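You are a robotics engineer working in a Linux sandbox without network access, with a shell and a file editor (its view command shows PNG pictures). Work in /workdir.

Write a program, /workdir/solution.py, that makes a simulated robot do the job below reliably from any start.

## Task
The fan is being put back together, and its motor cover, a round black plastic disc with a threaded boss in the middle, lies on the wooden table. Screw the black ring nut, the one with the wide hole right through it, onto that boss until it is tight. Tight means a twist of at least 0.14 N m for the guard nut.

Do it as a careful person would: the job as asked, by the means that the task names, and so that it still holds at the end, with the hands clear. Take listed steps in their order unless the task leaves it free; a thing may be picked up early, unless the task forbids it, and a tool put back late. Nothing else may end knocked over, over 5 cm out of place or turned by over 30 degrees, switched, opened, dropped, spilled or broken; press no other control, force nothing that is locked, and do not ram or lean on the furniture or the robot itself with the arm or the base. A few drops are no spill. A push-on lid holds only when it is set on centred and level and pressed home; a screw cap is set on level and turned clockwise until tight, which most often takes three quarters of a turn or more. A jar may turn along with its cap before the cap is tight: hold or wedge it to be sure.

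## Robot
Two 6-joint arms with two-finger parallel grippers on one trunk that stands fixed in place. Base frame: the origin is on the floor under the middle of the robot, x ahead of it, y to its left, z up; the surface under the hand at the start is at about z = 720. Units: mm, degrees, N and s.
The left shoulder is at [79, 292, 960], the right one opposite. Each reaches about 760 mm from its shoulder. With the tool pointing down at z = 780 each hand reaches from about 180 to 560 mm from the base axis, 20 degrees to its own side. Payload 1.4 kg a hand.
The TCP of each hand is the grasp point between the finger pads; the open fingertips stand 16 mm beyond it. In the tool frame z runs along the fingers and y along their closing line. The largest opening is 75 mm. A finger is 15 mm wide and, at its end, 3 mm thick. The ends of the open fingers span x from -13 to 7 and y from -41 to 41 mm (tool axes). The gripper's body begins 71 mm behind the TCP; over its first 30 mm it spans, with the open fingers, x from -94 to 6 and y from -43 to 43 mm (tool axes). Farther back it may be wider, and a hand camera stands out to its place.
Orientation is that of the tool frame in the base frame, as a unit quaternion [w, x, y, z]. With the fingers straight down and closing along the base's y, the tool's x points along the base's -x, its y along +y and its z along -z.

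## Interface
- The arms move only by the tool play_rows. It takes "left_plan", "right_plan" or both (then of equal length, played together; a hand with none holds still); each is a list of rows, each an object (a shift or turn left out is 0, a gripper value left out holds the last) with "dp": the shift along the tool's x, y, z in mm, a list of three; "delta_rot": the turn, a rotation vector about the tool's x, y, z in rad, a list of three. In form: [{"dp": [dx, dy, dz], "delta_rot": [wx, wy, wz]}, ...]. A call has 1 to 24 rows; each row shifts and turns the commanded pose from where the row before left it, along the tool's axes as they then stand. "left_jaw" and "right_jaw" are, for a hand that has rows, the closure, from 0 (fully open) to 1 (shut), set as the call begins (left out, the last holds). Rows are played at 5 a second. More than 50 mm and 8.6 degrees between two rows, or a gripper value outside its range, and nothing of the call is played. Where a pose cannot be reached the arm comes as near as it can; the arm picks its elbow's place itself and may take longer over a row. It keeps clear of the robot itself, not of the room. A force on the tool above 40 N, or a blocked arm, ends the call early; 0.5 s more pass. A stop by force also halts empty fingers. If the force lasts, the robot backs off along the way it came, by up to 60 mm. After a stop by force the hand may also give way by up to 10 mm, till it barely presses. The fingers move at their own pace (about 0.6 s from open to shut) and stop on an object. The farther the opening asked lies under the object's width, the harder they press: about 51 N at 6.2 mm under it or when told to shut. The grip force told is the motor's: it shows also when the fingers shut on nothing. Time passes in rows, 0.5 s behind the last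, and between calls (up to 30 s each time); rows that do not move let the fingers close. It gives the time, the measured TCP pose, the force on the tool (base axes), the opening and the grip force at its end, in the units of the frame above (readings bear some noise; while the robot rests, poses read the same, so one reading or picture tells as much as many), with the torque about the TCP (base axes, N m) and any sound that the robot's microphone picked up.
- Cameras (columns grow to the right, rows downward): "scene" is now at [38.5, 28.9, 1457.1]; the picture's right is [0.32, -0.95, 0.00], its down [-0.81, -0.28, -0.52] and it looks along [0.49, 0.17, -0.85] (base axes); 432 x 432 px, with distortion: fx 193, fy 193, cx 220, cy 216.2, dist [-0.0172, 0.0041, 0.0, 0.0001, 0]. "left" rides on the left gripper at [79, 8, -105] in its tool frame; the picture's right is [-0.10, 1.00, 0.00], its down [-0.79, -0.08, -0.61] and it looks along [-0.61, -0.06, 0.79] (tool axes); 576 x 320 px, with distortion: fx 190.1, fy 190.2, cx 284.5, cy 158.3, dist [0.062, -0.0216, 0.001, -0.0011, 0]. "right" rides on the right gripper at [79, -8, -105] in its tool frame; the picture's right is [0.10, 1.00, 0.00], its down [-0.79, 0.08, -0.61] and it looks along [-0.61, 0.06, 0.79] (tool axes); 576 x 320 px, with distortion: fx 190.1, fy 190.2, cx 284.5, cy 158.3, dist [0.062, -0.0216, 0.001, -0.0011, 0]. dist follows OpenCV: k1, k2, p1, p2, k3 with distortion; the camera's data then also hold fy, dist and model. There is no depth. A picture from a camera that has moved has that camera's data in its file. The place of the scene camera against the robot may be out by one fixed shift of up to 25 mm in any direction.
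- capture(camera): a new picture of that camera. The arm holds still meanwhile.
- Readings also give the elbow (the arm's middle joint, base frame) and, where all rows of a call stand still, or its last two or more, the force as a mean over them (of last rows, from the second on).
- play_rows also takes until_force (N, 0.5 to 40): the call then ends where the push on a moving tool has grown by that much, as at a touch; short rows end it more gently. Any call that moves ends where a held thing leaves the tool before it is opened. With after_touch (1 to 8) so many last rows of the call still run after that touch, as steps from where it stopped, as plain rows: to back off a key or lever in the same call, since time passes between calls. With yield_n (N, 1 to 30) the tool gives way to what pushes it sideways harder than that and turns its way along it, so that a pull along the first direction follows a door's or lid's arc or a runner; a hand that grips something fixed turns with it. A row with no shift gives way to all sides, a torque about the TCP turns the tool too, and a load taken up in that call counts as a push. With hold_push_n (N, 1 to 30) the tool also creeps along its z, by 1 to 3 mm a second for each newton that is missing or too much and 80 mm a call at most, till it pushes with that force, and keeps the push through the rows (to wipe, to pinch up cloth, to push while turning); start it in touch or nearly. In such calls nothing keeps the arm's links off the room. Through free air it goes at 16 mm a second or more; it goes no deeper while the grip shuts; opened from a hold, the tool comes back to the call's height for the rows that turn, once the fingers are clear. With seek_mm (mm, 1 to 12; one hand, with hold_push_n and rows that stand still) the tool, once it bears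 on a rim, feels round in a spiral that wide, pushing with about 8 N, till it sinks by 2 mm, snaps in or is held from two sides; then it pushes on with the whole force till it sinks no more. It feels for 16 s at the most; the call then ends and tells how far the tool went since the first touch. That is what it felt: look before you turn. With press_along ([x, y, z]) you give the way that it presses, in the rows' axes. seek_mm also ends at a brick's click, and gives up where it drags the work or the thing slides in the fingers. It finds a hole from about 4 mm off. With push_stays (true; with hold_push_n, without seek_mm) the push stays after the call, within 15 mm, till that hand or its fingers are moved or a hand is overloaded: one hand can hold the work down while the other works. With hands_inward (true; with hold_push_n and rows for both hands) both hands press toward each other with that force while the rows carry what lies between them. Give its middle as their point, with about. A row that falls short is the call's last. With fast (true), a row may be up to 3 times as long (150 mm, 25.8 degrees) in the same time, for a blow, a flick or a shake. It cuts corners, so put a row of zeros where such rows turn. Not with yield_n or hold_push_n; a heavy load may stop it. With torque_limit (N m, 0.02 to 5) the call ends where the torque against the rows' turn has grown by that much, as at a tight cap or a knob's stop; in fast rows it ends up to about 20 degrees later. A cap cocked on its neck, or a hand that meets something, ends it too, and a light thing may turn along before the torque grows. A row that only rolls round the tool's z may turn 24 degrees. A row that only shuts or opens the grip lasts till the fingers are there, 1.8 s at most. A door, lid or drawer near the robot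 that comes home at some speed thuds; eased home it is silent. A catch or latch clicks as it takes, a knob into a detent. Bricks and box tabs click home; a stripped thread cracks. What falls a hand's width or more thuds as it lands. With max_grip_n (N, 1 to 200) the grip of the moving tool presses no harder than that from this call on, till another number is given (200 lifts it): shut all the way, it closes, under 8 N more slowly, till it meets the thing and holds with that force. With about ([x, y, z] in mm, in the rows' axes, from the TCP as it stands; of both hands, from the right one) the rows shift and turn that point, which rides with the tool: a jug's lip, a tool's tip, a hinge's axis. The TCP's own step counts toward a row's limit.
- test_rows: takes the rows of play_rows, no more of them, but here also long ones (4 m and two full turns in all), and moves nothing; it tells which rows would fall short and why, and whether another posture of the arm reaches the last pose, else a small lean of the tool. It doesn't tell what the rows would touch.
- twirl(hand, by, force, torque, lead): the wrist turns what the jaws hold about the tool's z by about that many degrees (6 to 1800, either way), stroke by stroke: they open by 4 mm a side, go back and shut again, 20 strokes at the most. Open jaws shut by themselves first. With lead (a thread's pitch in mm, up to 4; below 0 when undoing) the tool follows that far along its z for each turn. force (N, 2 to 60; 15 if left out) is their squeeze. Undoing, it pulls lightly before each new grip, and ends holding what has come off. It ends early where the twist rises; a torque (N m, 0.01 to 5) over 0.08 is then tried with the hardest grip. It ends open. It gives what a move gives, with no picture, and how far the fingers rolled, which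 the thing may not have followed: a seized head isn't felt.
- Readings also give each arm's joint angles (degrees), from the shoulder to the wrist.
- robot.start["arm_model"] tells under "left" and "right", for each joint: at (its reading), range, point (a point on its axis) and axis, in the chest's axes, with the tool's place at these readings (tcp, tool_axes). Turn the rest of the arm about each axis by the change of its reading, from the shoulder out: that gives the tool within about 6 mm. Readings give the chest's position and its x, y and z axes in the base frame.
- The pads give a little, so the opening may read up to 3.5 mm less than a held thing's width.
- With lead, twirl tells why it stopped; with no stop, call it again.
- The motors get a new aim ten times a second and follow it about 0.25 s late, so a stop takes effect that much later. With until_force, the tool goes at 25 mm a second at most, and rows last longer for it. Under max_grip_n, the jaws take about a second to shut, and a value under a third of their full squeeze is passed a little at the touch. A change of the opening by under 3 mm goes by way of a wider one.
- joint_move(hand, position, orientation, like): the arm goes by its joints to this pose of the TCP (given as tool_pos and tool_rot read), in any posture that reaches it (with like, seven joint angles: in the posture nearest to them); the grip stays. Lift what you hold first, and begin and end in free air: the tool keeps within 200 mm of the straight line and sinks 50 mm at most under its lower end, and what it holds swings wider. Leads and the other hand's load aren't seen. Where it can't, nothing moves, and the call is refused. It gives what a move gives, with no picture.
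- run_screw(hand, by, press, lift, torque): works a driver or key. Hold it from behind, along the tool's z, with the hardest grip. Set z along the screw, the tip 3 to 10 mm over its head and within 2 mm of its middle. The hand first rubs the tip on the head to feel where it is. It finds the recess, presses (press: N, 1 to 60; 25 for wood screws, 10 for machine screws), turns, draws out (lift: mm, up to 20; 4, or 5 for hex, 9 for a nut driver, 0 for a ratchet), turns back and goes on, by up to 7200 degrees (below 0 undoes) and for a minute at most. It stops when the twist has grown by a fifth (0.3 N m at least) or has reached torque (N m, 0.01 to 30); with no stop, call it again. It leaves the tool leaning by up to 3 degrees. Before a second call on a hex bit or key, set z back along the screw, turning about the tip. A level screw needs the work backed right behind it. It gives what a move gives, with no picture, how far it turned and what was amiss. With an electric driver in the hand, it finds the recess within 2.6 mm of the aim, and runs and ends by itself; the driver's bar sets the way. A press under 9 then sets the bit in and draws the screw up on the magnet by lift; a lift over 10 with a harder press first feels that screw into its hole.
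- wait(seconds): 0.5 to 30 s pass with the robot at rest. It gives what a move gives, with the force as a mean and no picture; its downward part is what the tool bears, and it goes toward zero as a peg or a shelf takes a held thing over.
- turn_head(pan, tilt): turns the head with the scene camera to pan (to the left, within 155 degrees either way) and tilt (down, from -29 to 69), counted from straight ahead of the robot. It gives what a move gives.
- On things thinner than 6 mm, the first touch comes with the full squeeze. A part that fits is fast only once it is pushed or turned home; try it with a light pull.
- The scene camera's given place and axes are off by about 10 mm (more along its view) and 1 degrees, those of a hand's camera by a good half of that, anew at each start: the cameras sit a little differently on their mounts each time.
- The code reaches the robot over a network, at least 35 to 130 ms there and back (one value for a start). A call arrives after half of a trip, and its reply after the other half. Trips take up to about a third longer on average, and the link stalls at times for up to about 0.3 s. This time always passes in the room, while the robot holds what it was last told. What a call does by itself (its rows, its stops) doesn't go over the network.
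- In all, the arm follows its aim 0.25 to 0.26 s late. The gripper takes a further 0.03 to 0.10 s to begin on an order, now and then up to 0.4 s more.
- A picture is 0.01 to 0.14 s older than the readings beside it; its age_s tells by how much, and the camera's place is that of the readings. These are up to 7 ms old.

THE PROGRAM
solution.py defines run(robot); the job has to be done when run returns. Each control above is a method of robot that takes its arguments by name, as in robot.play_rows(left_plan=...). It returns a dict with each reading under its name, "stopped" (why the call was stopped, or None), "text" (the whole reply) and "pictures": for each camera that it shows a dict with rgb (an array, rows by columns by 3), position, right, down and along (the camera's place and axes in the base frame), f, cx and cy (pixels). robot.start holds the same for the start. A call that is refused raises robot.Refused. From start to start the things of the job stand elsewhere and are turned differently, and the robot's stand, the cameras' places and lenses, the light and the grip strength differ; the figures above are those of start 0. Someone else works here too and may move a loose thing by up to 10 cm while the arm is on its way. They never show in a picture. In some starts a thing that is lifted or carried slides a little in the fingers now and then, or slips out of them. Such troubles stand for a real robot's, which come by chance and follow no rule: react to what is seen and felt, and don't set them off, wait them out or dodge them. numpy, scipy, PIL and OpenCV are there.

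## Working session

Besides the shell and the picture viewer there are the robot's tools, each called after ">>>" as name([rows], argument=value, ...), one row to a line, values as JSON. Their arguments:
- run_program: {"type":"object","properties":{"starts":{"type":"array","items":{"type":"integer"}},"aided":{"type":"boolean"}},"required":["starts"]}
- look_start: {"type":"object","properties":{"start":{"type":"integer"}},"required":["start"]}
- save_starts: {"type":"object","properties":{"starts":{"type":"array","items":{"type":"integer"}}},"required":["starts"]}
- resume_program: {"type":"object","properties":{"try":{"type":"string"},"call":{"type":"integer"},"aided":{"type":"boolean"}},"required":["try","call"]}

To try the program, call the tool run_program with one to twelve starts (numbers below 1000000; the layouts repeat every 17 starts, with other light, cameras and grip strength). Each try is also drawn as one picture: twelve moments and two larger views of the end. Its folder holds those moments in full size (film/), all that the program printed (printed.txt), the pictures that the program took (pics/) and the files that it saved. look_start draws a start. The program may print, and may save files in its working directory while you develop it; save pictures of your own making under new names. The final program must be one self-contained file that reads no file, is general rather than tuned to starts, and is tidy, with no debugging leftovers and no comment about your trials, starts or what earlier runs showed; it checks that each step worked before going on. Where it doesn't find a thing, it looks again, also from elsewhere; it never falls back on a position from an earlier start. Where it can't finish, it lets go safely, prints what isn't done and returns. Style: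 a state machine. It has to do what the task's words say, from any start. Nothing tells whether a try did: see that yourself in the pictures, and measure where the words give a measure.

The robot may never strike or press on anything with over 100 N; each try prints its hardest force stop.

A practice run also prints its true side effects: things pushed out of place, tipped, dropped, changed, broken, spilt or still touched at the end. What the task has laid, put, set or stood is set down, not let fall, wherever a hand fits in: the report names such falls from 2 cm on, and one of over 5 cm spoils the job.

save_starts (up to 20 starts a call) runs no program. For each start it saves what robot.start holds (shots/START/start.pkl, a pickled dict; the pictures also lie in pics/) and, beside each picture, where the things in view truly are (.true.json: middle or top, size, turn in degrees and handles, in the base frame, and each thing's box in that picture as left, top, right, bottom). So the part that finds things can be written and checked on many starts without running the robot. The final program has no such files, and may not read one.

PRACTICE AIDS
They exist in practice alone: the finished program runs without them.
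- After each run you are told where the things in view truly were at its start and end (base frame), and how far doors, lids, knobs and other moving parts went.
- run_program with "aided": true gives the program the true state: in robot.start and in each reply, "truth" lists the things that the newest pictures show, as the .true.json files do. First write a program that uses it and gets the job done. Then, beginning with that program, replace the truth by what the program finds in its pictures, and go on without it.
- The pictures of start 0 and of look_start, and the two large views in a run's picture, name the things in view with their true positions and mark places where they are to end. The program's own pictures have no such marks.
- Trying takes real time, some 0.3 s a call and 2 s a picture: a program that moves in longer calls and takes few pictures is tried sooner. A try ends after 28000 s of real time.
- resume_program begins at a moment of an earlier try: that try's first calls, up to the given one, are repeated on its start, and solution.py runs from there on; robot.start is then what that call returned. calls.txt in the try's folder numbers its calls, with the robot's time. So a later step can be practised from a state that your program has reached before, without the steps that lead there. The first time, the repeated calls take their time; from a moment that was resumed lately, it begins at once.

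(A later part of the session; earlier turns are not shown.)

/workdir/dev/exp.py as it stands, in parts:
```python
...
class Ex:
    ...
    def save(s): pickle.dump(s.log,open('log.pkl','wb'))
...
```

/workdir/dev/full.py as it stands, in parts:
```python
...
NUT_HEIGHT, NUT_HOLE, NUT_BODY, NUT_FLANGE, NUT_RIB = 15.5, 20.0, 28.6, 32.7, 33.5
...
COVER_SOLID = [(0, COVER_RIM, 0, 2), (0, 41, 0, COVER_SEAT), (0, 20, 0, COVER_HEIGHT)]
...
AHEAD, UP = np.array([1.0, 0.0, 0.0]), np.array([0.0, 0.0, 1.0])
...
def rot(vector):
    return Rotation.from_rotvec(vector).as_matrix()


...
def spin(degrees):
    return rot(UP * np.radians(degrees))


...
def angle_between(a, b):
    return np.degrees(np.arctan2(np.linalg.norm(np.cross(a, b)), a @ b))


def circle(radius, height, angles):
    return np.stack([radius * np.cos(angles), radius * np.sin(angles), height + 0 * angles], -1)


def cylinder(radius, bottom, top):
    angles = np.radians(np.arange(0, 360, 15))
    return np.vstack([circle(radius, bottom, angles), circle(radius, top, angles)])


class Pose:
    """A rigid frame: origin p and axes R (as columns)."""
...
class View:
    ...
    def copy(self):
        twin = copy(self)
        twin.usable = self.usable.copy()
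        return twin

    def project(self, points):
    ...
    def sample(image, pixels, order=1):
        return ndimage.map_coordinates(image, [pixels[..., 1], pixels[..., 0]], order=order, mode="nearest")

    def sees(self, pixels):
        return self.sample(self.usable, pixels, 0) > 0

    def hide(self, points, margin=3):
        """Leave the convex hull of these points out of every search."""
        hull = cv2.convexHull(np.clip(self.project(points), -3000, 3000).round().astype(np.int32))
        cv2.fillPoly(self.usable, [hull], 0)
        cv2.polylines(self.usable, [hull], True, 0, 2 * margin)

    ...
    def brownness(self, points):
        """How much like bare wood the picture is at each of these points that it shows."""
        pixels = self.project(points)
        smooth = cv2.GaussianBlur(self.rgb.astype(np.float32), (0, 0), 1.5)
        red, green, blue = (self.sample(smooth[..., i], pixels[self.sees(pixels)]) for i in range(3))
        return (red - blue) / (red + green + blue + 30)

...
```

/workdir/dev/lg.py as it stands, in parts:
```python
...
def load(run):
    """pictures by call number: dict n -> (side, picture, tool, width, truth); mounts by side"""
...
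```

```bash
cd /workdir && sed -n 420,545p dev/job.py; echo ------; cat dev/debug.py; echo ------; cat dev/drop.py; echo -----; cat dev/sm.py dev/hk.sh dev/d1.py dev/quick.py; ls runs | tail -5; ls shots | head -40
```

```text
    def lift_off(self):
        self.arm.let_go()
        self.arm.move(self.arm.wanted.shifted(self.cover.axis * 30), 10)

    def choose_turning_arm(self):
        """Choose the arm and lean with the longest strokes, and bring that hand over the boss."""
        best = (None, None, [])
        for lean, arm in product(LEANS, sorted(self.arms, key=lambda arm: arm is not self.arm)):
            # An upright hand cannot see how high the nut sits, so it is the last choice.
            if len(best[2]) >= (13 if lean > 10 else 8):
                break
            headings = arm.free_headings(self.cover, lean)
            if len(headings) > len(best[2]):
                best = (arm, lean, headings)
        arm, lean, headings = best
        if len(headings) < 8 and self.arm.holds_nut and self.room_made < 30:
            return self.make_room
        if len(headings) < 4:
            raise Setback("no hand has room to turn the nut")
        if self.arm.holds_nut and arm is self.arm:
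            self.lift_off()
        else:
            self.arm.park()
            self.arm = arm
            arm.travel(arm.lookout(self.cover.p, np.mean(headings)))
            self.see_cover(45)
            headings = arm.free_headings(self.cover, lean)
        self.swing = lean, headings, self.cover.p
        return self.regrip

    def make_room(self):
        """Slide the cover a little, by its nut, towards the middle of the work place."""
        self.room_made += 15
        shift = self.cover.R @ (15 * unit((WORK_CENTRE - self.cover.p) * (1, 1, 0)))
        self.arm.move(self.arm.wanted.shifted(shift), 4)
        self.cover = self.cover.shifted(shift)
        self.see_cover(15)
        return self.choose_turning_arm

    def regrip(self):
        """Let go, swing back over the nut and take it again between its ribs."""
        arm, (lean, headings, _) = self.arm, self.swing
        if self.strokes >= MAX_STROKES:
            return self.give_up
        if arm.holds_nut:
            self.lift_off()
        heading = headings[-1] - (headings[-1] - self.flats) % 60
        if heading < headings[0] + 20:
            heading = headings[-1]
        for above, step, look in ((38, 20, True), (27, 5, False), (18, 5, True), (9, 5, False)):
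            arm.move(self.cover @ grasp(UP * (self.height + above), heading, lean), step)
            if look:
                self.see_cover(15)
        arm.shut()
        if not arm.holds_nut:
            raise Setback("the fingers missed the nut on the boss")
        self.see_cover(10)
        return self.turn

    def finish(self):
        self.lift_off()
        self.arm.park()
        print("Done: the nut is screwed down tight on the cover.")

    def put_down(self, places):
        """Set the held nut on the first of these places where the table is bare."""
        arm = self.arm
        for place in places:
            heading = arm.chain.bearing(place.p)
            over, down = (self.hold_over(place, UP * height, heading) for height in (CARRY_HEIGHT, 0))
            if not arm.reaches([over, down]):
                continue
            arm.move(over)
            view = arm.look()
            view.hide((arm.tool @ self.held)(cylinder(NUT_RIB + 3, -3, NUT_HEIGHT)))
            ground = view.brownness(place(np.vstack([cylinder(radius, 0, 0) for radius in (15, 35, 55)])))
            if np.mean(ground > 0.6 * self.wood) > 0.95:
                arm.move(down, 6)
                arm.press(-7 * UP)
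                self.held = None
                return self.survey
        raise Setback("there is no free place to put the nut down")

    def places_on_the_way(self):
        way = self.cover.p - self.nut.p
        return [self.nut.shifted(unit(way) * gone) for gone in np.arange(0, max(np.linalg.norm(way) - 125, 1), 15)]

    def relay_places(self):
        """Places where the nut can wait for the arm nearest to the cover, the easiest first."""
        taker = min(self.arms, key=lambda arm: arm.chain.distance(self.cover.p))
        return sorted(self.places_on_the_way(),
                      key=lambda place: max(arm.chain.distance(place.p) for arm in (self.arm, taker)))

    def hand_on(self):
        """The boss is out of reach with this grip: put the nut down nearer to it, to be fetched again."""
        return self.put_down(self.relay_places())

    def recover(self):
        """Get the hand empty without dropping or dragging anything, and start afresh."""
        arm = self.arm
        if self.held is None or not arm.holds_nut:
            return self.survey
        place = self.nut_on_cover()
        if np.linalg.norm(place[:2]) < COVER_RIM:
            if place[2] < HOOKED:
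                self.height = ON_THREAD
                return self.survey
            heading = heading_of(self.cover.inv() @ arm.tool)
            arm.glide(self.hold_over(self.cover, place * (1, 1, 0) + UP * OVER_BOSS, heading), np.zeros(3))
            arm.learn_sag()
            if self.nut_on_cover()[2] < COVER_HEIGHT + 3:
                raise Setback("the nut is not clear of the boss")
        return self.put_down(self.places_on_the_way())

    def give_up(self):
        for arm in self.arms:
            arm.park()
        print("Not done.")


def run(robot):
    Job(robot).run()
------


# ================= DEBUG
import pickle, time, traceback
np.set_printoptions(precision=1, suppress=True, linewidth=220)
DBG = {'truth': {}, 'last': {}, 'log': []}
class Rec:
    def __init__(s, r):
        s.r = r; s.start = r.start; s.Refused = r.Refused; s.note('start', {}, r.start)
    def note(s, n, kw, o):
        for t in o.get('truth', []) or []: DBG['truth'][t['name']] = t
        if 'right_tool_pos' in o: DBG['last'] = o
        if n != 'test_rows': DBG['log'].append((n, kw, dict(o)))
        DBG['n'] = DBG.get('n', -1) + 1
        extra = [l for l in o['text'].split('\n') if n in ('play_rows', 'joint_move') and not l.startswith(('time', 'left_', 'right_', 'chest', 'head', 'left joints allow', 'right joints allow', 'truth'))]
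        if extra: print('   !!', extra)
        return o
    def __getattr__(s, n):
        return lambda **kw: s.note(n, kw, getattr(s.r, n)(**kw))
def tr():
    T = DBG['truth']
    return 'TRUE ' + ' '.join('%s y%d t%d' % (np.array(T[n]['centre']).astype(int), T[n]['yaw'], T[n].get('tilt', 0)) for n in ('guard nut', 'motor cover') if n in T) if T else ''
def fp(P): return '%s %s h%.0f' % (P.p, np.degrees(P.axis[:2]), heading_of(P))
def spy(cls, name, after=None, before=None):
    f = getattr(cls, name)
    def g(self, *a, **k):
        if before: before(self, *a, **k)
        r = f(self, *a, **k)
        if after: after(self, r, *a, **k)
        return r
    g.__name__ = name; setattr(cls, name, g)
def p_follow(a, r, path, *x, **k):
    o = DBG['last']; h = a.side
    print('   #%d mv' % DBG['n'], h[0], o['time_s'], a.tool(GRIP_POINT), 'hd %.0f' % heading_of(a.tool), 'e', a.tool.p - a.wanted.p, np.degrees(rotvec(a.tool.R @ a.wanted.R.T)), 'F', o[h + '_force'], 'Tz', o[h + '_torque'][2], 'w', a.width)
spy(Arm, 'follow', p_follow); spy(Arm, 'travel', p_follow)
def p_cover(v, r, *a, **k):
    j = DBG['job']; c = r[0]; rel = c.inv() @ j.arm.tool
    print('   #%d cover' % DBG['n'], fp(c), 's%.2f v%.2f' % r[1:], 'NUT ' + fp(rel @ j.held) if j.held is not None else 'GRIP %s' % rel(GRIP_POINT), tr())
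spy(View, 'measure_cover', p_cover)
def p_nut(v, r, *a, **k):
    j = DBG['job']; h = r[0].inv() @ j.arm.tool; h = Pose(R=spin(-heading_of(h))) @ h
    print('   #%d nut' % DBG['n'], fp(r[0]), 's%.2f v%.2f' % r[1:], 'grip', h(GRIP_POINT), 'lean %.1f roll %.1f' % (np.degrees(np.arcsin(h.axis[0])), np.degrees(h.R[2, 1])), tr())
spy(View, 'measure_nut', p_nut)
spy(View, 'measure_mount', lambda v, r, *a: print('   mount', r[0].p, np.degrees(rotvec(r[0].R)), '%.2f' % r[1]))
spy(View, 'measure_nut_height', lambda v, r, *a: print('   height', r, tr()))
spy(View, 'spot', lambda v, r, *a: print('   spot', r and r.p))
spy(Arm, 'free_headings', lambda a, r, c, lean: print('   free', a.side, '%.0f' % lean, np.array(r[:1] + r[-1:])))
STATES = [n for n in 'survey inspect_parts pick carry hook_on set_level turn make_room choose_turning_arm regrip finish hand_on recover give_up put_down back_off inspect_boss'.split() if hasattr(Job, n)]
for n in STATES: spy(Job, n, None, lambda j, *a, n=n: print('==', n, j.arm.side, DBG['last'].get('time_s'), 'cpu %.0f' % time.process_time()))
def run(robot):
    try:
        DBG['job'] = Job(Rec(robot)); DBG['job'].run()
    except Exception: traceback.print_exc(file=__import__('sys').stdout)
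    pickle.dump([(n, kw, {k: v for k, v in o.items() if k != 'text'}) for n, kw, o in DBG['log']], open('log.pkl', 'wb'))
    print((' ' * 99 + '\n') * 25)
------
import os
START = int(__import__('re').findall(r'\d+', os.getcwd())[-1]) if False else None
def _drop(self):
    arm = self.arm
    rng = np.random.default_rng(int(abs(self.robot.start['pictures']['scene']['rgb'].astype(int).sum())))
    print('CWD', os.getcwd())
    heading = heading_of(self.cover.inv() @ arm.tool)
    key = round(DBG['truth']['motor cover']['yaw'])
    d = {-25: 2, 156: 4, 63: 7, -73: 12, 19: 18, 129: 25, -17: 33, -35: 42, 96: 52, 56: 64, -41: 78, -144: 3}
    d = d[min(d, key=lambda k: abs(k - key))]
    way = unit(self.cover.inv()(self.nut.p) * (1, 1, 0)) if d > 8 else spin(heading) @ AHEAD
    for _ in range(2): arm.move(self.hold_over(self.cover, way * d + UP * 41, heading), 10)
    arm.let_go(); self.held = None
    self.robot.wait(seconds=1)
    arm.look(); print('DROP', d, DBG['truth']['guard nut'], DBG['truth']['motor cover'])
    arm.move(arm.wanted.shifted(UP * 30), 10)
    for lean, h in ((14, 105), (30, 62)):
        hs = arm.free_headings(self.cover, lean)
        for hd in (hs[0], np.mean(hs), hs[-1]):
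            arm.move(self.cover @ grasp(UP * h, hd, lean)); arm.look()
    arm.park(); self.robot.capture(camera='scene')
Job.hook_on = _drop
Job.recover = lambda s: None
-----
import sys,glob,re
for d in sorted(glob.glob('/workdir/runs/%s_start*'%sys.argv[1]),key=lambda d:int(d.split('start')[1])):
    L=[l.rstrip() for l in open(d+'/printed.txt') if l.strip()]
    out=[];n=0;tz=[];cur=''
    for l in L:
        if l.startswith('=='):
            if cur in ('hook_on','set_level'): out[-1]+='(%d)'%n
            w=l.split();cur=w[1];n=0
            out.append({'regrip':'r','turn':'T','choose_turning_arm':'cta','inspect_parts':'ins','survey':'sv','pick':'pick-'+w[2][0]}.get(cur,cur))
        elif ' mv ' in l:
            n+=1
            if cur=='turn': tz.append(float(re.search(r'Tz (\S+)',l)[1]))
        elif not l.startswith('  '): out.append('<'+l.replace('Setback in ','')[:70]+'>')
        elif '!!' in l and 'sound' in l: out.append('{'+l.strip()[3:120]+'}')
    hs=[l.split()[1] for l in L if l.startswith('   height')]
    s=int(d.split('start')[1])
    print(s,'L%d'%(s%17),' '.join(out).replace('r T','rT'),'tz',tz[-4:],'h',hs[:1],hs[-1:],'mount',[l.split()[-1] for l in L if l.startswith('   mount')][:5])
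#!/bin/bash
for r in /workdir/runs/$1_start*; do echo; echo "-- $r"; grep -v '^ *$' $r/printed.txt | awk '/== hook_on/{f=1} f&&(/ cover /||/^==/||/Setback/){print}' | sed 's/.*NUT \(\[[^]]*\]\) \(\[[^]]*\]\).*/\1/; s/\[ */[/; s/  */ /g; s/^==/@==/' | tr '\n' ' ' | tr '@' '\n'; done
from lg import *
import glob
data=[]
for s in (68,84,71,72,73,77,78,79,76,80,81,83):
    v=load('021_start%d'%s); ns=[n for n in sorted(v.out) if v.out[n][0]!='scene'][-6:]
    T=v(ns[0]).truth; views=[]
    for n in ns:
        w=v(n); c,sup,vis=w.measure_cover(Pose(np.array(T['motor cover']['centre'])-UP*16),45); views.append((w,c,sup,vis))
    sc=v(max(v.out)); a,b=sc.spot_cover(),sc.spot_nut()
    print(s,['%.2f'%x[2] for x in views],a and a.p,b and b.p)
    data.append((s,T,views))
pickle.dump(data,open('/tmp/drop.pkl','wb'))
grid([show(vs[k][0],[],vs[k][0].project(vs[k][1].p+UP*15),h,S=S)[:240,:240] for s,T,vs in data for k,h,S in ((1,60,2),(4,60,2))],6)
def _t(self):
    self.arm.press(-8*UP); self.arm.park(); print('stopped after set_on')
Job.turn = _t
021_start79
021_start80
021_start81
021_start83
021_start84
0
1
10
11
12
13
14
15
16
17
18
19
2
20
21
22
23
24
25
26
27
28
29
3
30
31
32
33
34
35
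36
37
38
39
4
5
6
7
8
9
```

```bash
cd /workdir && python3 dev/sm.py 020; grep -v '^ *$' runs/020_start63/printed.txt | grep -n -B4 -A3 'Setback' | cut -c1-230 | head -60; grep -n 'free' runs/020_start63/printed.txt | head -20
```

```text
51 L0 sv ins pick-r carry hook_on(4) set_level(1) T cta rT rT rT rT rT rT rT finish <Done: the nut is screwed down tight on the cover.> tz [0.29, 0.54, 0.56, 0.02] h ['20.5'] ['15.25'] mount ['0.92', '0.99']
52 L1 sv ins pick-r carry hook_on(5) set_level(1) T cta rT rT rT rT rT rT rT <turn: right hand out of reach, approached as far as the arm can> recover sv cta rT rT rT rT rT rT rT finish <Done: the nut is screwed down tight on the cover.> tz [0.28, 0.4, 0.48, -0.06] h ['20.75'] ['14.5'] mount ['0.97']
53 L2 sv ins pick-r carry hand_on put_down sv ins pick-l carry hook_on(4) set_level(1) T cta rT rT rT rT rT finish <Done: the nut is screwed down tight on the cover.> tz [0.27, 0.3, 0.36, -0.02] h ['20.5'] ['14.75'] mount ['0.92', '1.00', '0.90', '0.97']
54 L3 sv ins pick-r carry hook_on(4) set_level(1) T cta rT rT rT rT cta rT finish <Done: the nut is screwed down tight on the cover.> tz [0.23, 0.44, 0.45, -0.09] h ['20.75'] ['15.25'] mount ['0.97']
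55 L4 sv ins pick-r carry hook_on(4) set_level(1) T cta rT <turn: right hand out of reach, approached as far as the arm can> recover sv cta rT rT rT rT rT rT rT finish <Done: the nut is screwed down tight on the cover.> tz [0.05, 0.31, 0.3, 0.01] h ['20.75'] ['15.25'] mount ['1.00', '0.91', '1.00']
56 L5 sv ins pick-r carry hook_on(4) set_level(1) T cta rT rT rT rT rT rT rT finish <Done: the nut is screwed down tight on the cover.> tz [0.29, 0.32, 0.31, 0.05] h ['20.5'] ['14.75'] mount ['1.00']
57 L6 sv ins pick-l carry hook_on(4) set_level(1) T cta rT rT rT rT rT rT finish <Done: the nut is screwed down tight on the cover.> tz [0.3, 0.38, 0.43, 0.0] h ['20.25'] ['15.25'] mount ['0.92', '1.00']
58 L7 sv ins pick-r carry hook_on(4) set_level(1) T cta rT rT rT rT rT rT rT finish <Done: the nut is screwed down tight on the cover.> tz [0.3, 0.36, 0.45, -0.03] h ['20.5'] ['14.75'] mount ['1.00']
59 L8 sv ins pick-r carry hook_on(5) set_level(1) T cta rT rT rT rT rT finish <Done: the nut is screwed down tight on the cover.> tz [0.27, 0.29, 0.31, 0.03] h ['20.5'] ['15.25'] mount ['0.99']
60 L9 sv ins pick-r carry hook_on(4) set_level(1) T cta rT rT rT rT rT finish <Done: the nut is screwed down tight on the cover.> tz [0.24, 0.34, 0.33, 0.03] h ['20.5'] ['15.0'] mount ['0.97']
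63 L12 sv ins pick-r carry hook_on(4) set_level(1) T cta rT <turn: right hand out of reach, approached as far as the arm can> recover sv cta rT <turn: right hand out of reach, approached as far as the arm can> recover sv cta rT <turn: right hand out of reach, approached as far as the arm can> recover sv cta rT rT <turn: right hand out of reach, approached as far as the arm can> recover sv cta rT <turn: right hand out of reach, approached as far as the arm can> recover sv cta rT finish <Done: the nut is screwed down tight on the cover.> tz [0.3, 0.31, 0.33, 0.02] h ['20.75'] ['15.0'] mount ['0.92', '0.96']
65 L14 sv ins pick-l carry hook_on(4) set_level(1) T cta rT rT rT rT rT rT rT rT finish <Done: the nut is screwed down tight on the cover.> tz [0.3, 0.35, 0.34, -0.07] h ['20.75'] ['14.75'] mount ['1.00']
78-   #170 mv r 81.0 [300.9  91.4 745.5] hd 60 e [-1.2 -3.3 -3. ] [-0.8 -0.1  0.5] F [-1.0, -2.9, 19.7] Tz 0.07 w 58.8
79-   #172 mv r 82.4 [299.5  91.9 745.7] hd 45 e [-2.5 -2.8 -2.7] [-0.9 -0.   0.4] F [-0.3, -0.1, 20.1] Tz 0.06 w 58.8
80-   #174 mv r 83.8 [298.5  92.2 745.4] hd 30 e [-3.3 -2.7 -2.9] [-1.1  0.4  0.7] F [0.3, -0.3, 22.4] Tz 0.05 w 58.8
81-   !! ["right hand out of reach, approached as far as the arm can: row 2 (row 2: the arm would meet the robot's body; short by 0.0 mm and 3.0 degrees)"]
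82:Setback in turn: right hand out of reach, approached as far as the arm can
83-== recover right 84.9 cpu 3
84-== survey right 84.9 cpu 3
85-   #178 mv r 86.5 [300.   94.1 747.7] hd 23 e [1.9 1.7 2.3] [ 0.5 -0.1 -0.2] F [0.8, 1.2, 0.9] Tz 0.05 w 58.8
--
113-   #260 mv r 123.6 [305.8  91.2 744.9] hd 54 e [-0.9 -3.2 -2.8] [-0.6 -0.5  0.7] F [-2.2, -1.5, 21.1] Tz 0.12 w 61.4
114-   #262 mv r 125.0 [305.8  90.1 744.6] hd 39 e [-1.2 -3.3 -3. ] [-0.9 -0.5  0.6] F [-2.4, -2.9, 20.1] Tz 0.05 w 61.4
115-   #264 mv r 126.4 [305.4  88.9 744.6] hd 24 e [-1.6 -3.6 -2.9] [-1.1 -0.1  0.8] F [-2.6, -1.6, 22.3] Tz 0.02 w 61.4
116-   !! ["right hand out of reach, approached as far as the arm can: row 3 (row 3: the arm would meet the robot's body; short by 0.0 mm and 4.0 degrees)"]
117:Setback in turn: right hand out of reach, approached as far as the arm can
118-== recover right 127.6 cpu 4
119-== survey right 127.6 cpu 4
120-   #267 mv r 129.2 [306.3  89.6 747.2] hd 12 e [1.3 1.4 2.5] [ 0.4  0.2 -0.4] F [0.7, 2.8, 2.3] Tz 0.03 w 61.4
--
148-   #349 mv r 166.1 [300.6  87.7 745.7] hd 58 e [-0.4 -3.4 -2.5] [-0.8 -0.3  0.1] F [-0.9, -1.7, 20.9] Tz 0.1 w 67.9
149-   #351 mv r 167.5 [300.6  87.2 745.3] hd 44 e [-0.6 -3.6 -2.8] [-0.9 -0.2  0.6] F [-1.6, -4.1, 20.0] Tz 0.1 w 67.9
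150-   #353 mv r 169.0 [300.1  86.8 745.2] hd 29 e [-1.3 -3.7 -2.8] [-1.1  0.1  0.5] F [-0.6, -2.0, 22.0] Tz 0.06 w 67.9
151-   !! ["right hand out of reach, approached as far as the arm can: row 2 (row 2: the arm would meet the robot's body; short by 0.0 mm and 3.0 degrees)"]
152:Setback in turn: right hand out of reach, approached as far as the arm can
153-== recover right 170.1 cpu 5
154-== survey right 170.1 cpu 5
155-   #357 mv r 171.7 [301.7  88.7 747.9] hd 22 e [1.6 2.3 2.8] [ 0.6 -0.1 -0.4] F [0.2, 1.2, 0.0] Tz 0.04 w 67.9
--
207-   #472 mv r 236.9 [300.2  89.  743.3] hd 52 e [-1.4 -3.3 -2.6] [-0.7 -0.5  0.3] F [-2.3, -3.1, 20.2] Tz 0.07 w 61.1
208-   #474 mv r 238.3 [300.8  88.5 743.1] hd 37 e [-1.2 -3.8 -2.6] [-1.1 -0.   0.2] F [-2.3, -1.1, 23.4] Tz 0.09 w 61.1
209-   #476 mv r 239.7 [300.9  88.4 743.1] hd 22 e [-1.6 -3.8 -2.5] [-1.2  0.1  0.4] F [-2.5, -3.5, 22.5] Tz 0.08 w 61.1
210-   !! ["right hand out of reach, approached as far as the arm can: row 1 (row 1: the arm would meet the robot's body; short by 0.0 mm and 3.0 degrees)"]
211:Setback in turn: right hand out of reach, approached as far as the arm can
212-== recover right 240.8 cpu 6
213-== survey right 240.8 cpu 6
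214-   #481 mv r 242.3 [302.7  90.  745.4] hd 21 e [1.9 1.4 2.4] [ 0.6 -0.1 -0.2] F [-1.3, 0.1, 1.0] Tz 0.0 w 61.1
--
241-   #561 mv r 276.1 [299.4  87.1 741.8] hd 53 e [-0.3 -3.8 -2.4] [-0.8 -0.3  0.7] F [-1.3, -3.1, 19.8] Tz 0.08 w 61.0
242-   #563 mv r 277.5 [299.4  87.  741.7] hd 38 e [-0.4 -4.2 -2.4] [-1.2  0.1  0.6] F [-0.9, -0.9, 22.6] Tz 0.05 w 61.0
243-   #565 mv r 278.9 [299.5  87.  741.6] hd 23 e [-0.5 -4.3 -2.4] [-1.3  0.2  0.9] F [0.1, -1.7, 22.8] Tz 0.05 w 61.0
244-   !! ["right hand out of reach, approached as far as the arm can: row 1 (row 1: the arm would meet the robot's body; short by 0.0 mm and 4.0 degrees)"]
245:Setback in turn: right hand out of reach, approached as far as the arm can
246-== recover right 279.9 cpu 7
247-== survey right 279.9 cpu 7
248-   #570 mv r 281.4 [301.1  89.  744.1] hd 21 e [1.4 2.  2.5] [ 0.3 -0.  -0.8] F [-2.4, -2.0, 1.9] Tz 0.06 w 61.0
14:   free right 20 [ 38.4 168.4]
27:   free right 20 [ 38.4 168.4]
58:   free right 14 [ 28.7 168.7]
92:   free right 14 [-53.6 166.4]
95:   free right 14 [ 28.3 168.3]
127:   free right 14 [-53.6 166.4]
130:   free right 14 [ 28.1 168.1]
162:   free right 14 [-53.8 166.2]
165:   free right 14 [ 28. 168.]
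221:   free right 14 [ 16.7 166.7]
224:   free right 14 [ 28. 168.]
255:   free right 14 [ 16.7 166.7]
258:   free right 14 [ 28. 168.]
```

```bash
cd /workdir && cat dev/lg.py; bash dev/hk.sh 020 | cut -c1-420 | grep -v '== \(turn\|regrip\|choose\|finish\|survey\|recover\)' | head -60
```

```text
from full import *
import pickle,re
from vis0 import show,grid
np.set_printoptions(precision=2,suppress=True,linewidth=190)
def load(run):
    """pictures by call number: dict n -> (side, picture, tool, width, truth); mounts by side"""
    d='/workdir/runs/'+run; log=pickle.load(open(d+'/log.pkl','rb'))
    nums=[0]+[int(re.match(r'\s*(\d+)',l)[1]) for l in open(d+'/calls.txt') if re.match(r'\s*\d+',l) and 'test_rows' not in l]
    nums=nums[-len(log):] if len(nums)>len(log) else nums
    out={}
    for n,(name,kw,o) in zip(nums,log):
        if 'right_tool_pos' in o: last=o
        if name=='capture':
            s=kw['camera']; T=w=None
            if s!='scene':
                st=log[0][2]; q=st[s+'_tool_rot']; T=Pose(st[s+'_tool_pos'],Rotation.from_quat(q[1:]+q[:1]).as_matrix()); w=last[s+'_width']
                T=View(o['pictures'][s]).camera@View(st['pictures'][s]).camera.inv()@T
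            out[n]=(s,o['pictures'][s],T,w,{t['name']:t for t in o.get('truth',[]) or []})
    mounts={'scene':(Pose(),1)}
    for n,(s,p,T,w,t) in out.items():
        if mounts.get(s,(0,0))[1]<.93 and w>70:
            m=View(p).measure_mount(T,w)
            if m[1]>mounts.get(s,(0,0))[1]: mounts[s]=m
    def view(n):
        s,p,T,w,t=out[n]; v=View(p,mounts[s][0])
        if T: v.hide_fingers(T,w)
        v.tool,v.truth=T,t; return v
    view.out=out
    return view
def ov(v,P,outline=ribbed_nut_outline,col=(255,0,0)): return (v.project(P(outline(P.inv()(v.camera.p))[0])),col)
def fp(P): return '%s %s h%.0f' % (P.p, np.degrees(P.axis[:2]), heading_of(P))

-- /workdir/runs/020_start51

== hook_on right 33.7 cpu 2 [2.6 1.6 42.8] [6.2 5.5 39.2] [0.1 -0.6 29.3] [-0.6 -1. 25.1] 
== set_level right 41.0 cpu 2 [-0.3 -0.9 21.7] 
-- /workdir/runs/020_start52

== hook_on right 38.2 cpu 2 [-1.8 3.2 40.2] [-2.5 1.5 35.9] [-2. 4. 31.2] [0.4 -1. 28.6] [0.2 -1. 25.2] 
== set_level right 48.0 cpu 2 [0.2 -0.9 22.1] 
-- /workdir/runs/020_start53

== hook_on left 69.1 cpu 6 [4.5 -1.6 44.9] [8.1 -1.7 40.5] [2.4 -0.2 31.4] [-1. 0.8 26.1] 
== set_level left 76.4 cpu 6 [-0.9 0.7 22.3] 
-- /workdir/runs/020_start54

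== hook_on right 40.0 cpu 2 [3. 3.2 37.7] [2.9 3.3 37.7] [-0. 2.4 32.2] [-0.9 -1. 25.3] 
== set_level right 47.9 cpu 2 [-0.8 -0.8 21.8] 
-- /workdir/runs/020_start55

== hook_on right 33.0 cpu 2 [-0.4 4.4 40.7] [-0.1 3. 37.3] [-0.8 3.7 30.4] [0.3 -0.2 25.9] 
== set_level right 39.8 cpu 2 [0.2 -0. 21.7] 
-- /workdir/runs/020_start56

== hook_on right 37.6 cpu 2 [3.2 2.3 43.6] [2.2 2.6 37.6] [0.4 1.3 31.2] [-1.2 -0.6 26.3] 
== set_level right 45.5 cpu 2 [-1. -0.8 22.2] 
-- /workdir/runs/020_start57

== hook_on left 38.1 cpu 2 [3.5 -1.2 42.9] [4. -2.5 39. ] [0.8 -0.9 30.4] [0.1 0.1 27.4] 
== set_level left 46.4 cpu 2 [0. -0.1 21.7] 
-- /workdir/runs/020_start58

== hook_on right 36.9 cpu 2 [0.9 3.3 41.1] [0.1 2.4 36.9] [-1.5 1.7 31.7] [0.4 -1. 26.2] 
== set_level right 44.3 cpu 2 [0.7 -0.9 22. ] 
-- /workdir/runs/020_start59

== hook_on right 40.1 cpu 2 [3.2 2.3 44.2] [2.6 3.7 38. ] [1.9 2.4 31.1] [-0.6 -0.6 27.9] [-0.4 -0.9 25.4] 
== set_level right 51.1 cpu 2 [-0.4 -0.7 22.1] 
-- /workdir/runs/020_start60

== hook_on right 38.0 cpu 2 [2. 2.1 40.4] [1. 4.5 37.6] [0.8 1.6 32.6] [0. -0.5 27.2] 
== set_level right 45.9 cpu 2 [0.1 -0.4 21.9] 
-- /workdir/runs/020_start63

== hook_on right 34.4 cpu 2 [-0.2 3.9 41.4] [-1. 2.9 38. ] [-1.6 1.8 31.5] [0. -1.1 25.1] 
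== set_level right 41.4 cpu 2 [0.2 -1. 22. ] 
-- /workdir/runs/020_start65

== hook_on left 33.0 cpu 2 [2.4 -1.3 39.9] [-0.5 -1.9 37.7] [-1.6 -2.9 30.4] [-0.6 0.1 25.8] 
== set_level left 40.0 cpu 2 [-0.5 -0.1 21.8] 
```

```bash
cd /workdir && python3 - <<'E'
import json,glob,numpy as np
for s in range(17):
    T={}
    for f in glob.glob(f'shots/{s}/pics/*.true.json'):
        j=json.load(open(f)); j=j if isinstance(j,list) else j.get('things',j)
        for t in j: T[t['name']]=t
    n,c=(np.array(T[k]['centre'][:2]) for k in ('guard nut','motor cover'))
    out=[]
    for k,t in T.items():
        if k in('guard nut','motor cover') or 'centre' not in t: continue
        p=np.array(t['centre'][:2]); u=np.clip((p-n)@(c-n)/((c-n)@(c-n)),0,1); d=np.linalg.norm(p-n-u*(c-n))
        out.append('%s %s d%.0f'%(k,np.array(t['size']).astype(int).tolist(),d))
    print(s,n.astype(int),c.astype(int),'%.0f'%np.linalg.norm(n-c),'; '.join(out))
E
ls /tmp/drop.pkl; cat dev/vis0.py
```

```text
/tmp/drop.pkl
import numpy as np, cv2, pickle
from scipy import ndimage as ndi, optimize as opt
from kin import *
np.set_printoptions(precision=2,suppress=True,linewidth=170)
class View:
    def __init__(s,pic):
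        s.rgb=np.asarray(pic['rgb']); s.pos=np.array(pic['position'],float)
        s.R=Rot.from_matrix(np.array([pic['right'],pic['down'],pic['along']]).T).as_matrix()
        s.f=np.array([pic['f'],pic.get('fy',pic['f'])]); s.c=np.array([pic['cx'],pic['cy']]); s.d=np.array(pic.get('dist',[0]*5),float)
        s.g=s.rgb.astype(np.float32)@np.array([.5,.4,.1],np.float32)
    def px(s,P):
        x,y=P[...,0]/P[...,2],P[...,1]/P[...,2]; r=x*x+y*y;k1,k2,p1,p2,k3=s.d
        return np.stack([x*k+2*p1*x*y+p2*(r+2*x*x),y*k+p1*(r+2*y*y)+2*p2*x*y],-1)*s.f+s.c
    def ray(s,uv):
        K=np.array([[s.f[0],0,s.c[0]],[0,s.f[1],s.c[1]],[0,0,1]])
        u=cv2.undistortPoints(np.asarray(uv,float).reshape(-1,1,2),K,s.d)[:,0]
        return np.c_[u,np.ones(len(u))]
    def cam(s,P): return (P-s.pos)@s.R
    def at(s,uv,img=None): return ndi.map_coordinates(s.g if img is None else img,[uv[...,1],uv[...,0]],order=1,mode='nearest')
def circ(r,z,a): return np.stack([r*np.cos(a),r*np.sin(a),z+0*a],-1)
def show(v,curves,centre,half,S=4,g=.6):
    x0,y0=int(centre[0]-half),int(centre[1]-half)
    M=np.array([[S,0,S*(-x0+.5)-.5],[0,S,S*(-y0+.5)-.5]])
    im=cv2.warpAffine(v.rgb,M,(2*half*S,2*half*S),flags=cv2.INTER_CUBIC)
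    im=(255*(im/255.)**g).astype(np.uint8)
    for uv,col in curves:
        for p in uv:
            q=M@[p[0],p[1],1]
            if np.all(np.abs(q)<5000): cv2.circle(im,(int(round(q[0])),int(round(q[1]))),1,col,-1)
    return im
def grid(ims,n,fn='/tmp/m.png'):
    ims=list(ims)
    while len(ims)%n: ims.append(ims[0]*0)
    cv2.imwrite(fn,np.vstack([np.hstack(ims[i:i+n]) for i in range(0,len(ims),n)])[...,::-1])Traceback (most recent call last):
  File "<stdin>", line 12, in <module>
KeyError: 'size'
```

```bash
cd /workdir && python3 - <<'E'
from PIL import Image
ims=[Image.open(f'runs/020_start{s}/pics/'+sorted(f for f in __import__('os').listdir(f'runs/020_start{s}/pics') if f.endswith('scene.png'))[1]).crop((60,70,372,290)) for s in (51,52,53,54,55,56,57,58,59,60,63,65)]
W,H=ims[0].size
m=Image.new('RGB',(W*4,H*3))
for i,im in enumerate(ims): m.paste(im,(i%4*W,i//4*H))
m.save('/tmp/m.png')
E
```

```text
(no output)
```

View /tmp/m.png

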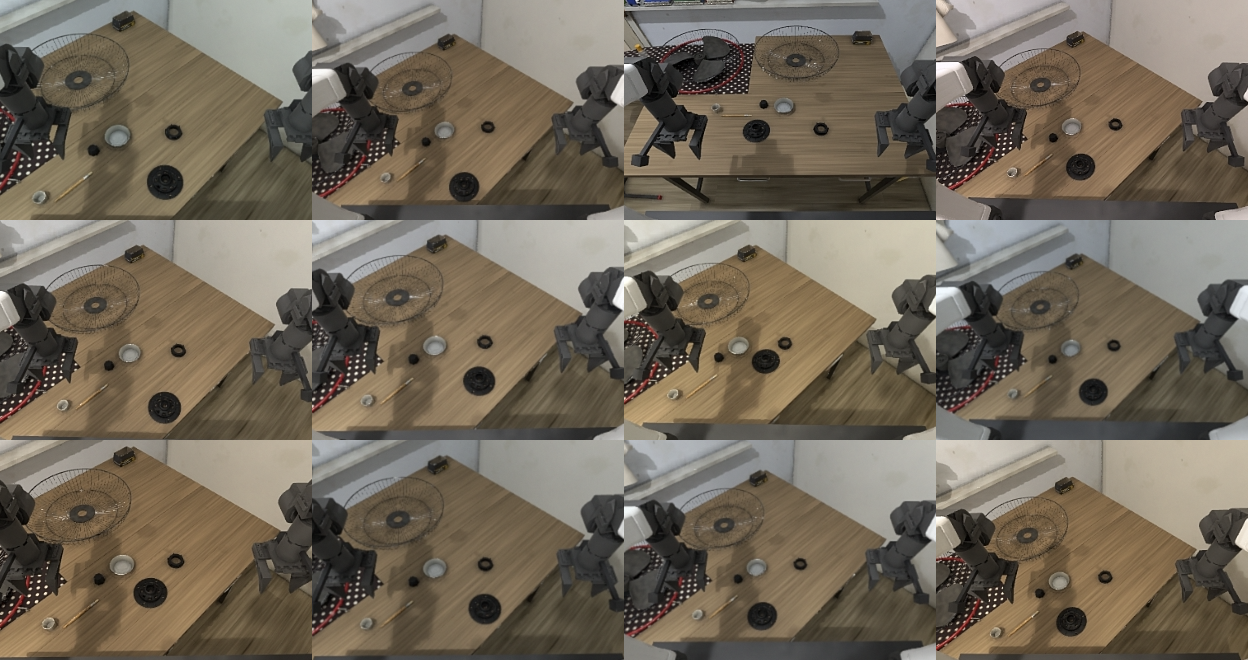

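```bash
cd /workdir && cat shots/0/pics/000_scene.true.json | head -c 1500; python3 - <<'E'
import json,glob,numpy as np
for s in range(17):
    T={}
    for f in glob.glob(f'shots/{s}/pics/*.true.json'):
        j=json.load(open(f)); j=j if isinstance(j,list) else j.get('things',j)
        for t in j: T[t['name']]=t
    n,c=(np.array(T[k]['centre'][:2]) for k in ('guard nut','motor cover'))
    out=[]
    for k,t in T.items():
        if k in('guard nut','motor cover') or 'centre' not in t: continue
        p=np.array(t['centre'][:2]); u=np.clip((p-n)@(c-n)/((c-n)@(c-n)),0,1); d=np.linalg.norm(p-n-u*(c-n))
        if d<200: out.append('%s z%d d%.0f n%.0f'%(k,t['centre'][2],d,np.linalg.norm(p-n)))
    print(s,n.astype(int),c.astype(int),'%.0f'%np.linalg.norm(n-c),'; '.join(out))
E
```

```text
{"time_s": 0.0, "things": [{"name": "motor cover", "centre": [328.0, -1.0, 736.0], "size": [126.0, 126.0, 32.0], "yaw": -25.0, "tilt": 0, "foot_top_z": [720.0, 752.0], "box": [235, 238, 268, 270]}, {"name": "spinner nut", "centre": [445.0, 262.0, 733.0], "size": [41.0, 41.0, 27.0], "yaw": -45.0, "tilt": 0, "foot_top_z": [720.0, 747.0], "box": [194, 205, 203, 215]}, {"name": "steel parts dish", "centre": [502.0, 177.0, 733.0], "size": [94.0, 92.0, 25.0], "yaw": -45.0, "tilt": 0, "foot_top_z": [720.0, 745.0], "box": [210, 194, 232, 213]}, {"name": "grease brush", "centre": [307.0, 307.0, 724.0], "size": [150.0, 8.0, 8.0], "yaw": -45.0, "tilt": 9, "foot_top_z": [719.0, 728.0], "box": [157, 227, 193, 243]}, {"name": "guard nut", "centre": [530.0, -35.0, 728.0], "size": [69.0, 61.0, 16.0], "yaw": -45.0, "tilt": 0, "foot_top_z": [720.0, 736.0], "box": [262, 205, 278, 220]}, {"name": "small oil cup", "centre": [262.0, 403.0, 734.0], "size": [40.0, 39.0, 28.0], "yaw": -45.0, "tilt": 0, "foot_top_z":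 [720.0, 748.0], "box": [142, 231, 153, 243]}, {"name": "right table drawer", "centre": [608.0, -166.0, 611.0], "handles": [[486.0, -288.0, 629.0]], "moves": "slides", "axis": [-0.71, -0.71, 0.0], "now": 0.0, "shut_open": [0.0, 300.0]}, {"name": "rim ring clip", "centre": [325.0, 515.0, 727.0], "handles": [[321.0, 498.0, 727.0]], "moves": "turns", "axis": [0.0, 0.0, -1.0], "pivot": [327.0, 531.0, 727.0], "now": 80.0, "shut_open": [0.0, 80.0]}]}0 [530 -35] [328  -1] 205 right table drawer z611 d152 n152
1 [566 -71] [267  42] 320 steel parts dish z733 d188 n214
2 [ 550 -150] [547 146] 296 right table drawer z611 d153 n153; steel parts dish z733 d132 n214; grease brush z724 d136 n409
3 [566 -71] [339  87] 277 grease brush z724 d185 n409; spinner nut z733 d195 n309; steel parts dish z733 d157 n214; right table drawer z611 d152 n152
4 [566 -71] [305 -11] 268 left table drawer z611 d132 n310
5 [566 -71] [383 -40] 186 right table drawer z611 d152 n152
6 [566   0] [469  85] 129 steel parts dish z733 d144 n214; left table drawer z611 d181 n310
7 [566 -71] [320  26] 264 steel parts dish z733 d187 n214; left table drawer z611 d94 n310; right table drawer z611 d152 n152
8 [566 -71] [425  30] 173 steel parts dish z733 d155 n214; left table drawer z611 d137 n310; right table drawer z611 d152 n152
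9 [566 -71] [362 -61] 204 left table drawer z611 d185 n310
10 [566 -71] [298 102] 319 grease brush z724 d176 n409; steel parts dish z733 d162 n214; left table drawer z611 d28 n310; right table drawer z611 d152 n152
11 [566 -71] [395  22] 195 steel parts dish z733 d172 n214; left table drawer z611 d122 n310
12 [566 -71] [301 103] 317 grease brush z724 d174 n409; steel parts dish z733 d161 n214
13 [ 601 -106] [370  90] 303 grease brush z724 d146 n408; spinner nut z733 d171 n309; steel parts dish z733 d144 n214; left table drawer z611 d14 n310
14 [530 -35] [316 110] 258 spinner nut z733 d198 n309; grease brush z724 d197 n408; steel parts dish z733 d160 n214; right table drawer z611 d152 n152
15 [566 -71] [296  28] 288 steel parts dish z733 d189 n214; left table drawer z611 d96 n310
16 [530 -35] [388  18] 152 steel parts dish z733 d189 n214; right table drawer z611 d152 n152
```

```bash
cd /workdir/dev && cat > d2.py <<'E'
from lg import *
import time,sys
data=pickle.load(open('/tmp/drop.pkl','rb'))
RESTS=np.array([(0,22,0),(2,25,12),(6,26,28),(14,27,32),(30,22,38),(36,22,36),(50,7.5,15),(62,6.5,13),(76,2,4),(96,0,0),(112,0,0)],float)
def rests():
    out=[]
    for d in np.r_[0:6:1.,6:113:3.]:
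        h,t=(np.interp(d,RESTS[:,0],RESTS[:,i]) for i in (1,2))
        P=Pose((d,0,h),rot([0,np.radians(t),0]))
        P=Pose((d-7.75*np.sin(np.radians(t))*(d<20),0,h),P.R)
        out+=[Pose(R=spin(a))@P for a in range(0,360,4)]
    return out
C=rests()
A=np.radians(np.arange(0,360,10))
def shell(g): return np.vstack([circle(NUT_FLANGE+g,1,A),circle(NUT_BODY+.7*g,NUT_HEIGHT+.7*g,A)])
inner=np.array([c(shell(-2)) for c in C]); outer=np.array([c(shell(2.5)) for c in C])
def score(v,cover):
    v=v.copy()
    for _,r,b,t in COVER_SOLID: v.hide(cover(cylinder(r,b,t)),2)
    pi,po=v.project(cover(inner)),v.project(cover(outer))
    step=v.sample(v.log_tone,po)-v.sample(v.log_tone,pi)
    wood=np.median(v.brownness(cover(cylinder(80,0,0))))
    sm=cv2.GaussianBlur(v.rgb.astype(np.float32),(0,0),1.0); br=(sm[...,0]-sm[...,2])/(sm.sum(-1)+30)
    bare=v.sample(br,pi)>0.6*wood
    return (v.sees(pi)*np.where(bare,-1,np.tanh(np.maximum(step,0)/.5))).sum(1)
for s,T,views in data:
    t0=time.time()
    S=np.array([score(v,c) for v,c,_,_ in views])
    tr=np.array(T['guard nut']['centre'])-np.array(T['motor cover']['centre'])+UP*16
    print(s,tr,T['guard nut']['tilt'],'%.1fs'%(time.time()-t0))
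    for name,ix in (('hi',[0,1,2]),('lo',[3,4,5]),('all',range(6))):
        sc=S[list(ix)].sum(0); k=sc.argmax(); c=C[k]
        far=np.array([np.linalg.norm(x(UP*7.75)-c(UP*7.75))>6 or angle_between(x.axis,c.axis)>15 for x in C])
        print('    ',name,c(UP*7.75),'tilt %.0f az %.0f'%(angle_between(c.axis,UP),k%90*4),'err %.1f'%np.linalg.norm(c(UP*7.75)-tr),'sc %.1f / %.1f'%(sc[k],sc[far].max()))
E
python3 d2.py
```

```text
68 [ 2.  5. 33.] 28 0.4s
     hi [ 0.    0.   29.75] tilt 0 az 0 err 6.3 sc 0.0 / 0.0
     lo [ 2.63  5.39 32.84] tilt 28 az 64 err 0.8 sc 36.3 / 4.3
     all [ 2.63  5.39 32.84] tilt 28 az 64 err 0.8 sc 36.3 / 0.7
84 [ 5.  3. 33.] 28 0.3s
     hi [ 0.    0.   29.75] tilt 0 az 0 err 6.7 sc 0.0 / 0.0
     lo [ 4.6   3.86 32.84] tilt 28 az 40 err 1.0 sc 62.2 / 20.5
     all [ 4.6   3.86 32.84] tilt 28 az 40 err 1.0 sc 62.2 / 20.5
71 [ 6.  9. 35.] 31 0.3s
     hi [ 0.    0.   29.75] tilt 0 az 0 err 12.0 sc 0.0 / 0.0
     lo [ 3.95  8.09 33.12] tilt 30 az 64 err 2.9 sc 34.7 / 14.2
     all [ 3.95  8.09 33.12] tilt 30 az 64 err 2.9 sc 34.7 / 14.2
72 [ 0. 14. 34.] 31 0.3s
     hi [-6.74 16.69 32.21] tilt 34 az 112 err 7.5 sc 1.0 / 0.0
     lo [-0.42 11.99 33.39] tilt 31 az 92 err 2.1 sc 73.6 / 29.9
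     all [-0.42 11.99 33.39] tilt 31 az 92 err 2.1 sc 73.6 / 29.9
73 [13. -1. 34.] 33 0.3s
     hi [17.96  1.26 32.21] tilt 34 az 4 err 5.7 sc 1.0 / 1.0
     lo [12.    0.   33.39] tilt 31 az 0 err 1.5 sc 68.0 / 30.8
     all [12.    0.   33.39] tilt 31 az 0 err 1.5 sc 68.0 / 31.8
77 [32.  3. 28.] 38 0.3s
     hi [31.34  4.4  29.14] tilt 37 az 8 err 1.9 sc 24.2 / 13.2
     lo [28.46  1.99 30.16] tilt 36 az 4 err 4.3 sc 29.0 / -0.0
     all [28.46  1.99 30.16] tilt 36 az 4 err 4.3 sc 47.4 / 7.1
78 [ 29. -24.  28.] 36 0.3s
     hi [ 25.2  -27.99  28.19] tilt 37 az 312 err 5.5 sc 12.0 / 7.7
     lo [ 25.2  -27.99  28.19] tilt 37 az 312 err 5.5 sc 19.7 / 7.7
     all [ 25.2  -27.99  28.19] tilt 37 az 312 err 5.5 sc 31.7 / 13.6
79 [ 46. -25.  15.] 15 0.3s
     hi [ 44.5  -23.66  16.94] tilt 18 az 332 err 2.8 sc 33.5 / 6.5
     lo [ 46.78 -24.87  14.91] tilt 15 az 332 err 0.8 sc 60.1 / 22.8
     all [ 46.78 -24.87  14.91] tilt 15 az 332 err 0.8 sc 85.6 / 39.0
76 [ 38. -41.  15.] 15 0.3s
     hi [ 37.42 -41.56  14.68] tilt 14 az 312 err 0.9 sc 53.5 / 20.2
     lo [ 37.42 -41.56  14.68] tilt 14 az 312 err 0.9 sc 46.0 / 37.9
     all [ 37.42 -41.56  14.68] tilt 14 az 312 err 0.9 sc 99.5 / 58.1
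80 [ 53. -29.  15.] 14 0.3s
     hi [ 49.91 -31.19  14.44] tilt 14 az 328 err 3.8 sc 74.2 / 21.5
     lo [ 49.91 -31.19  14.44] tilt 14 az 328 err 3.8 sc 87.1 / 46.5
     all [ 49.91 -31.19  14.44] tilt 14 az 328 err 3.8 sc 161.4 / 54.7
81 [ 48. -43.  14.] 13 0.3s
     hi [ 46.51 -44.92  13.75] tilt 12 az 316 err 2.4 sc 42.2 / 26.3
     lo [ 46.51 -44.92  13.75] tilt 12 az 316 err 2.4 sc 54.3 / 28.9
     all [ 46.51 -44.92  13.75] tilt 12 az 316 err 2.4 sc 96.5 / 53.4
83 [ 73. -23.  10.] 4 0.3s
     hi [ 71.07 -25.87  10.05] tilt 5 az 340 err 3.5 sc 27.4 / 19.1
     lo [ 71.07 -25.87  10.05] tilt 5 az 340 err 3.5 sc 28.6 / 13.8
     all [ 71.07 -25.87  10.05] tilt 5 az 340 err 3.5 sc 56.0 / 32.9
```

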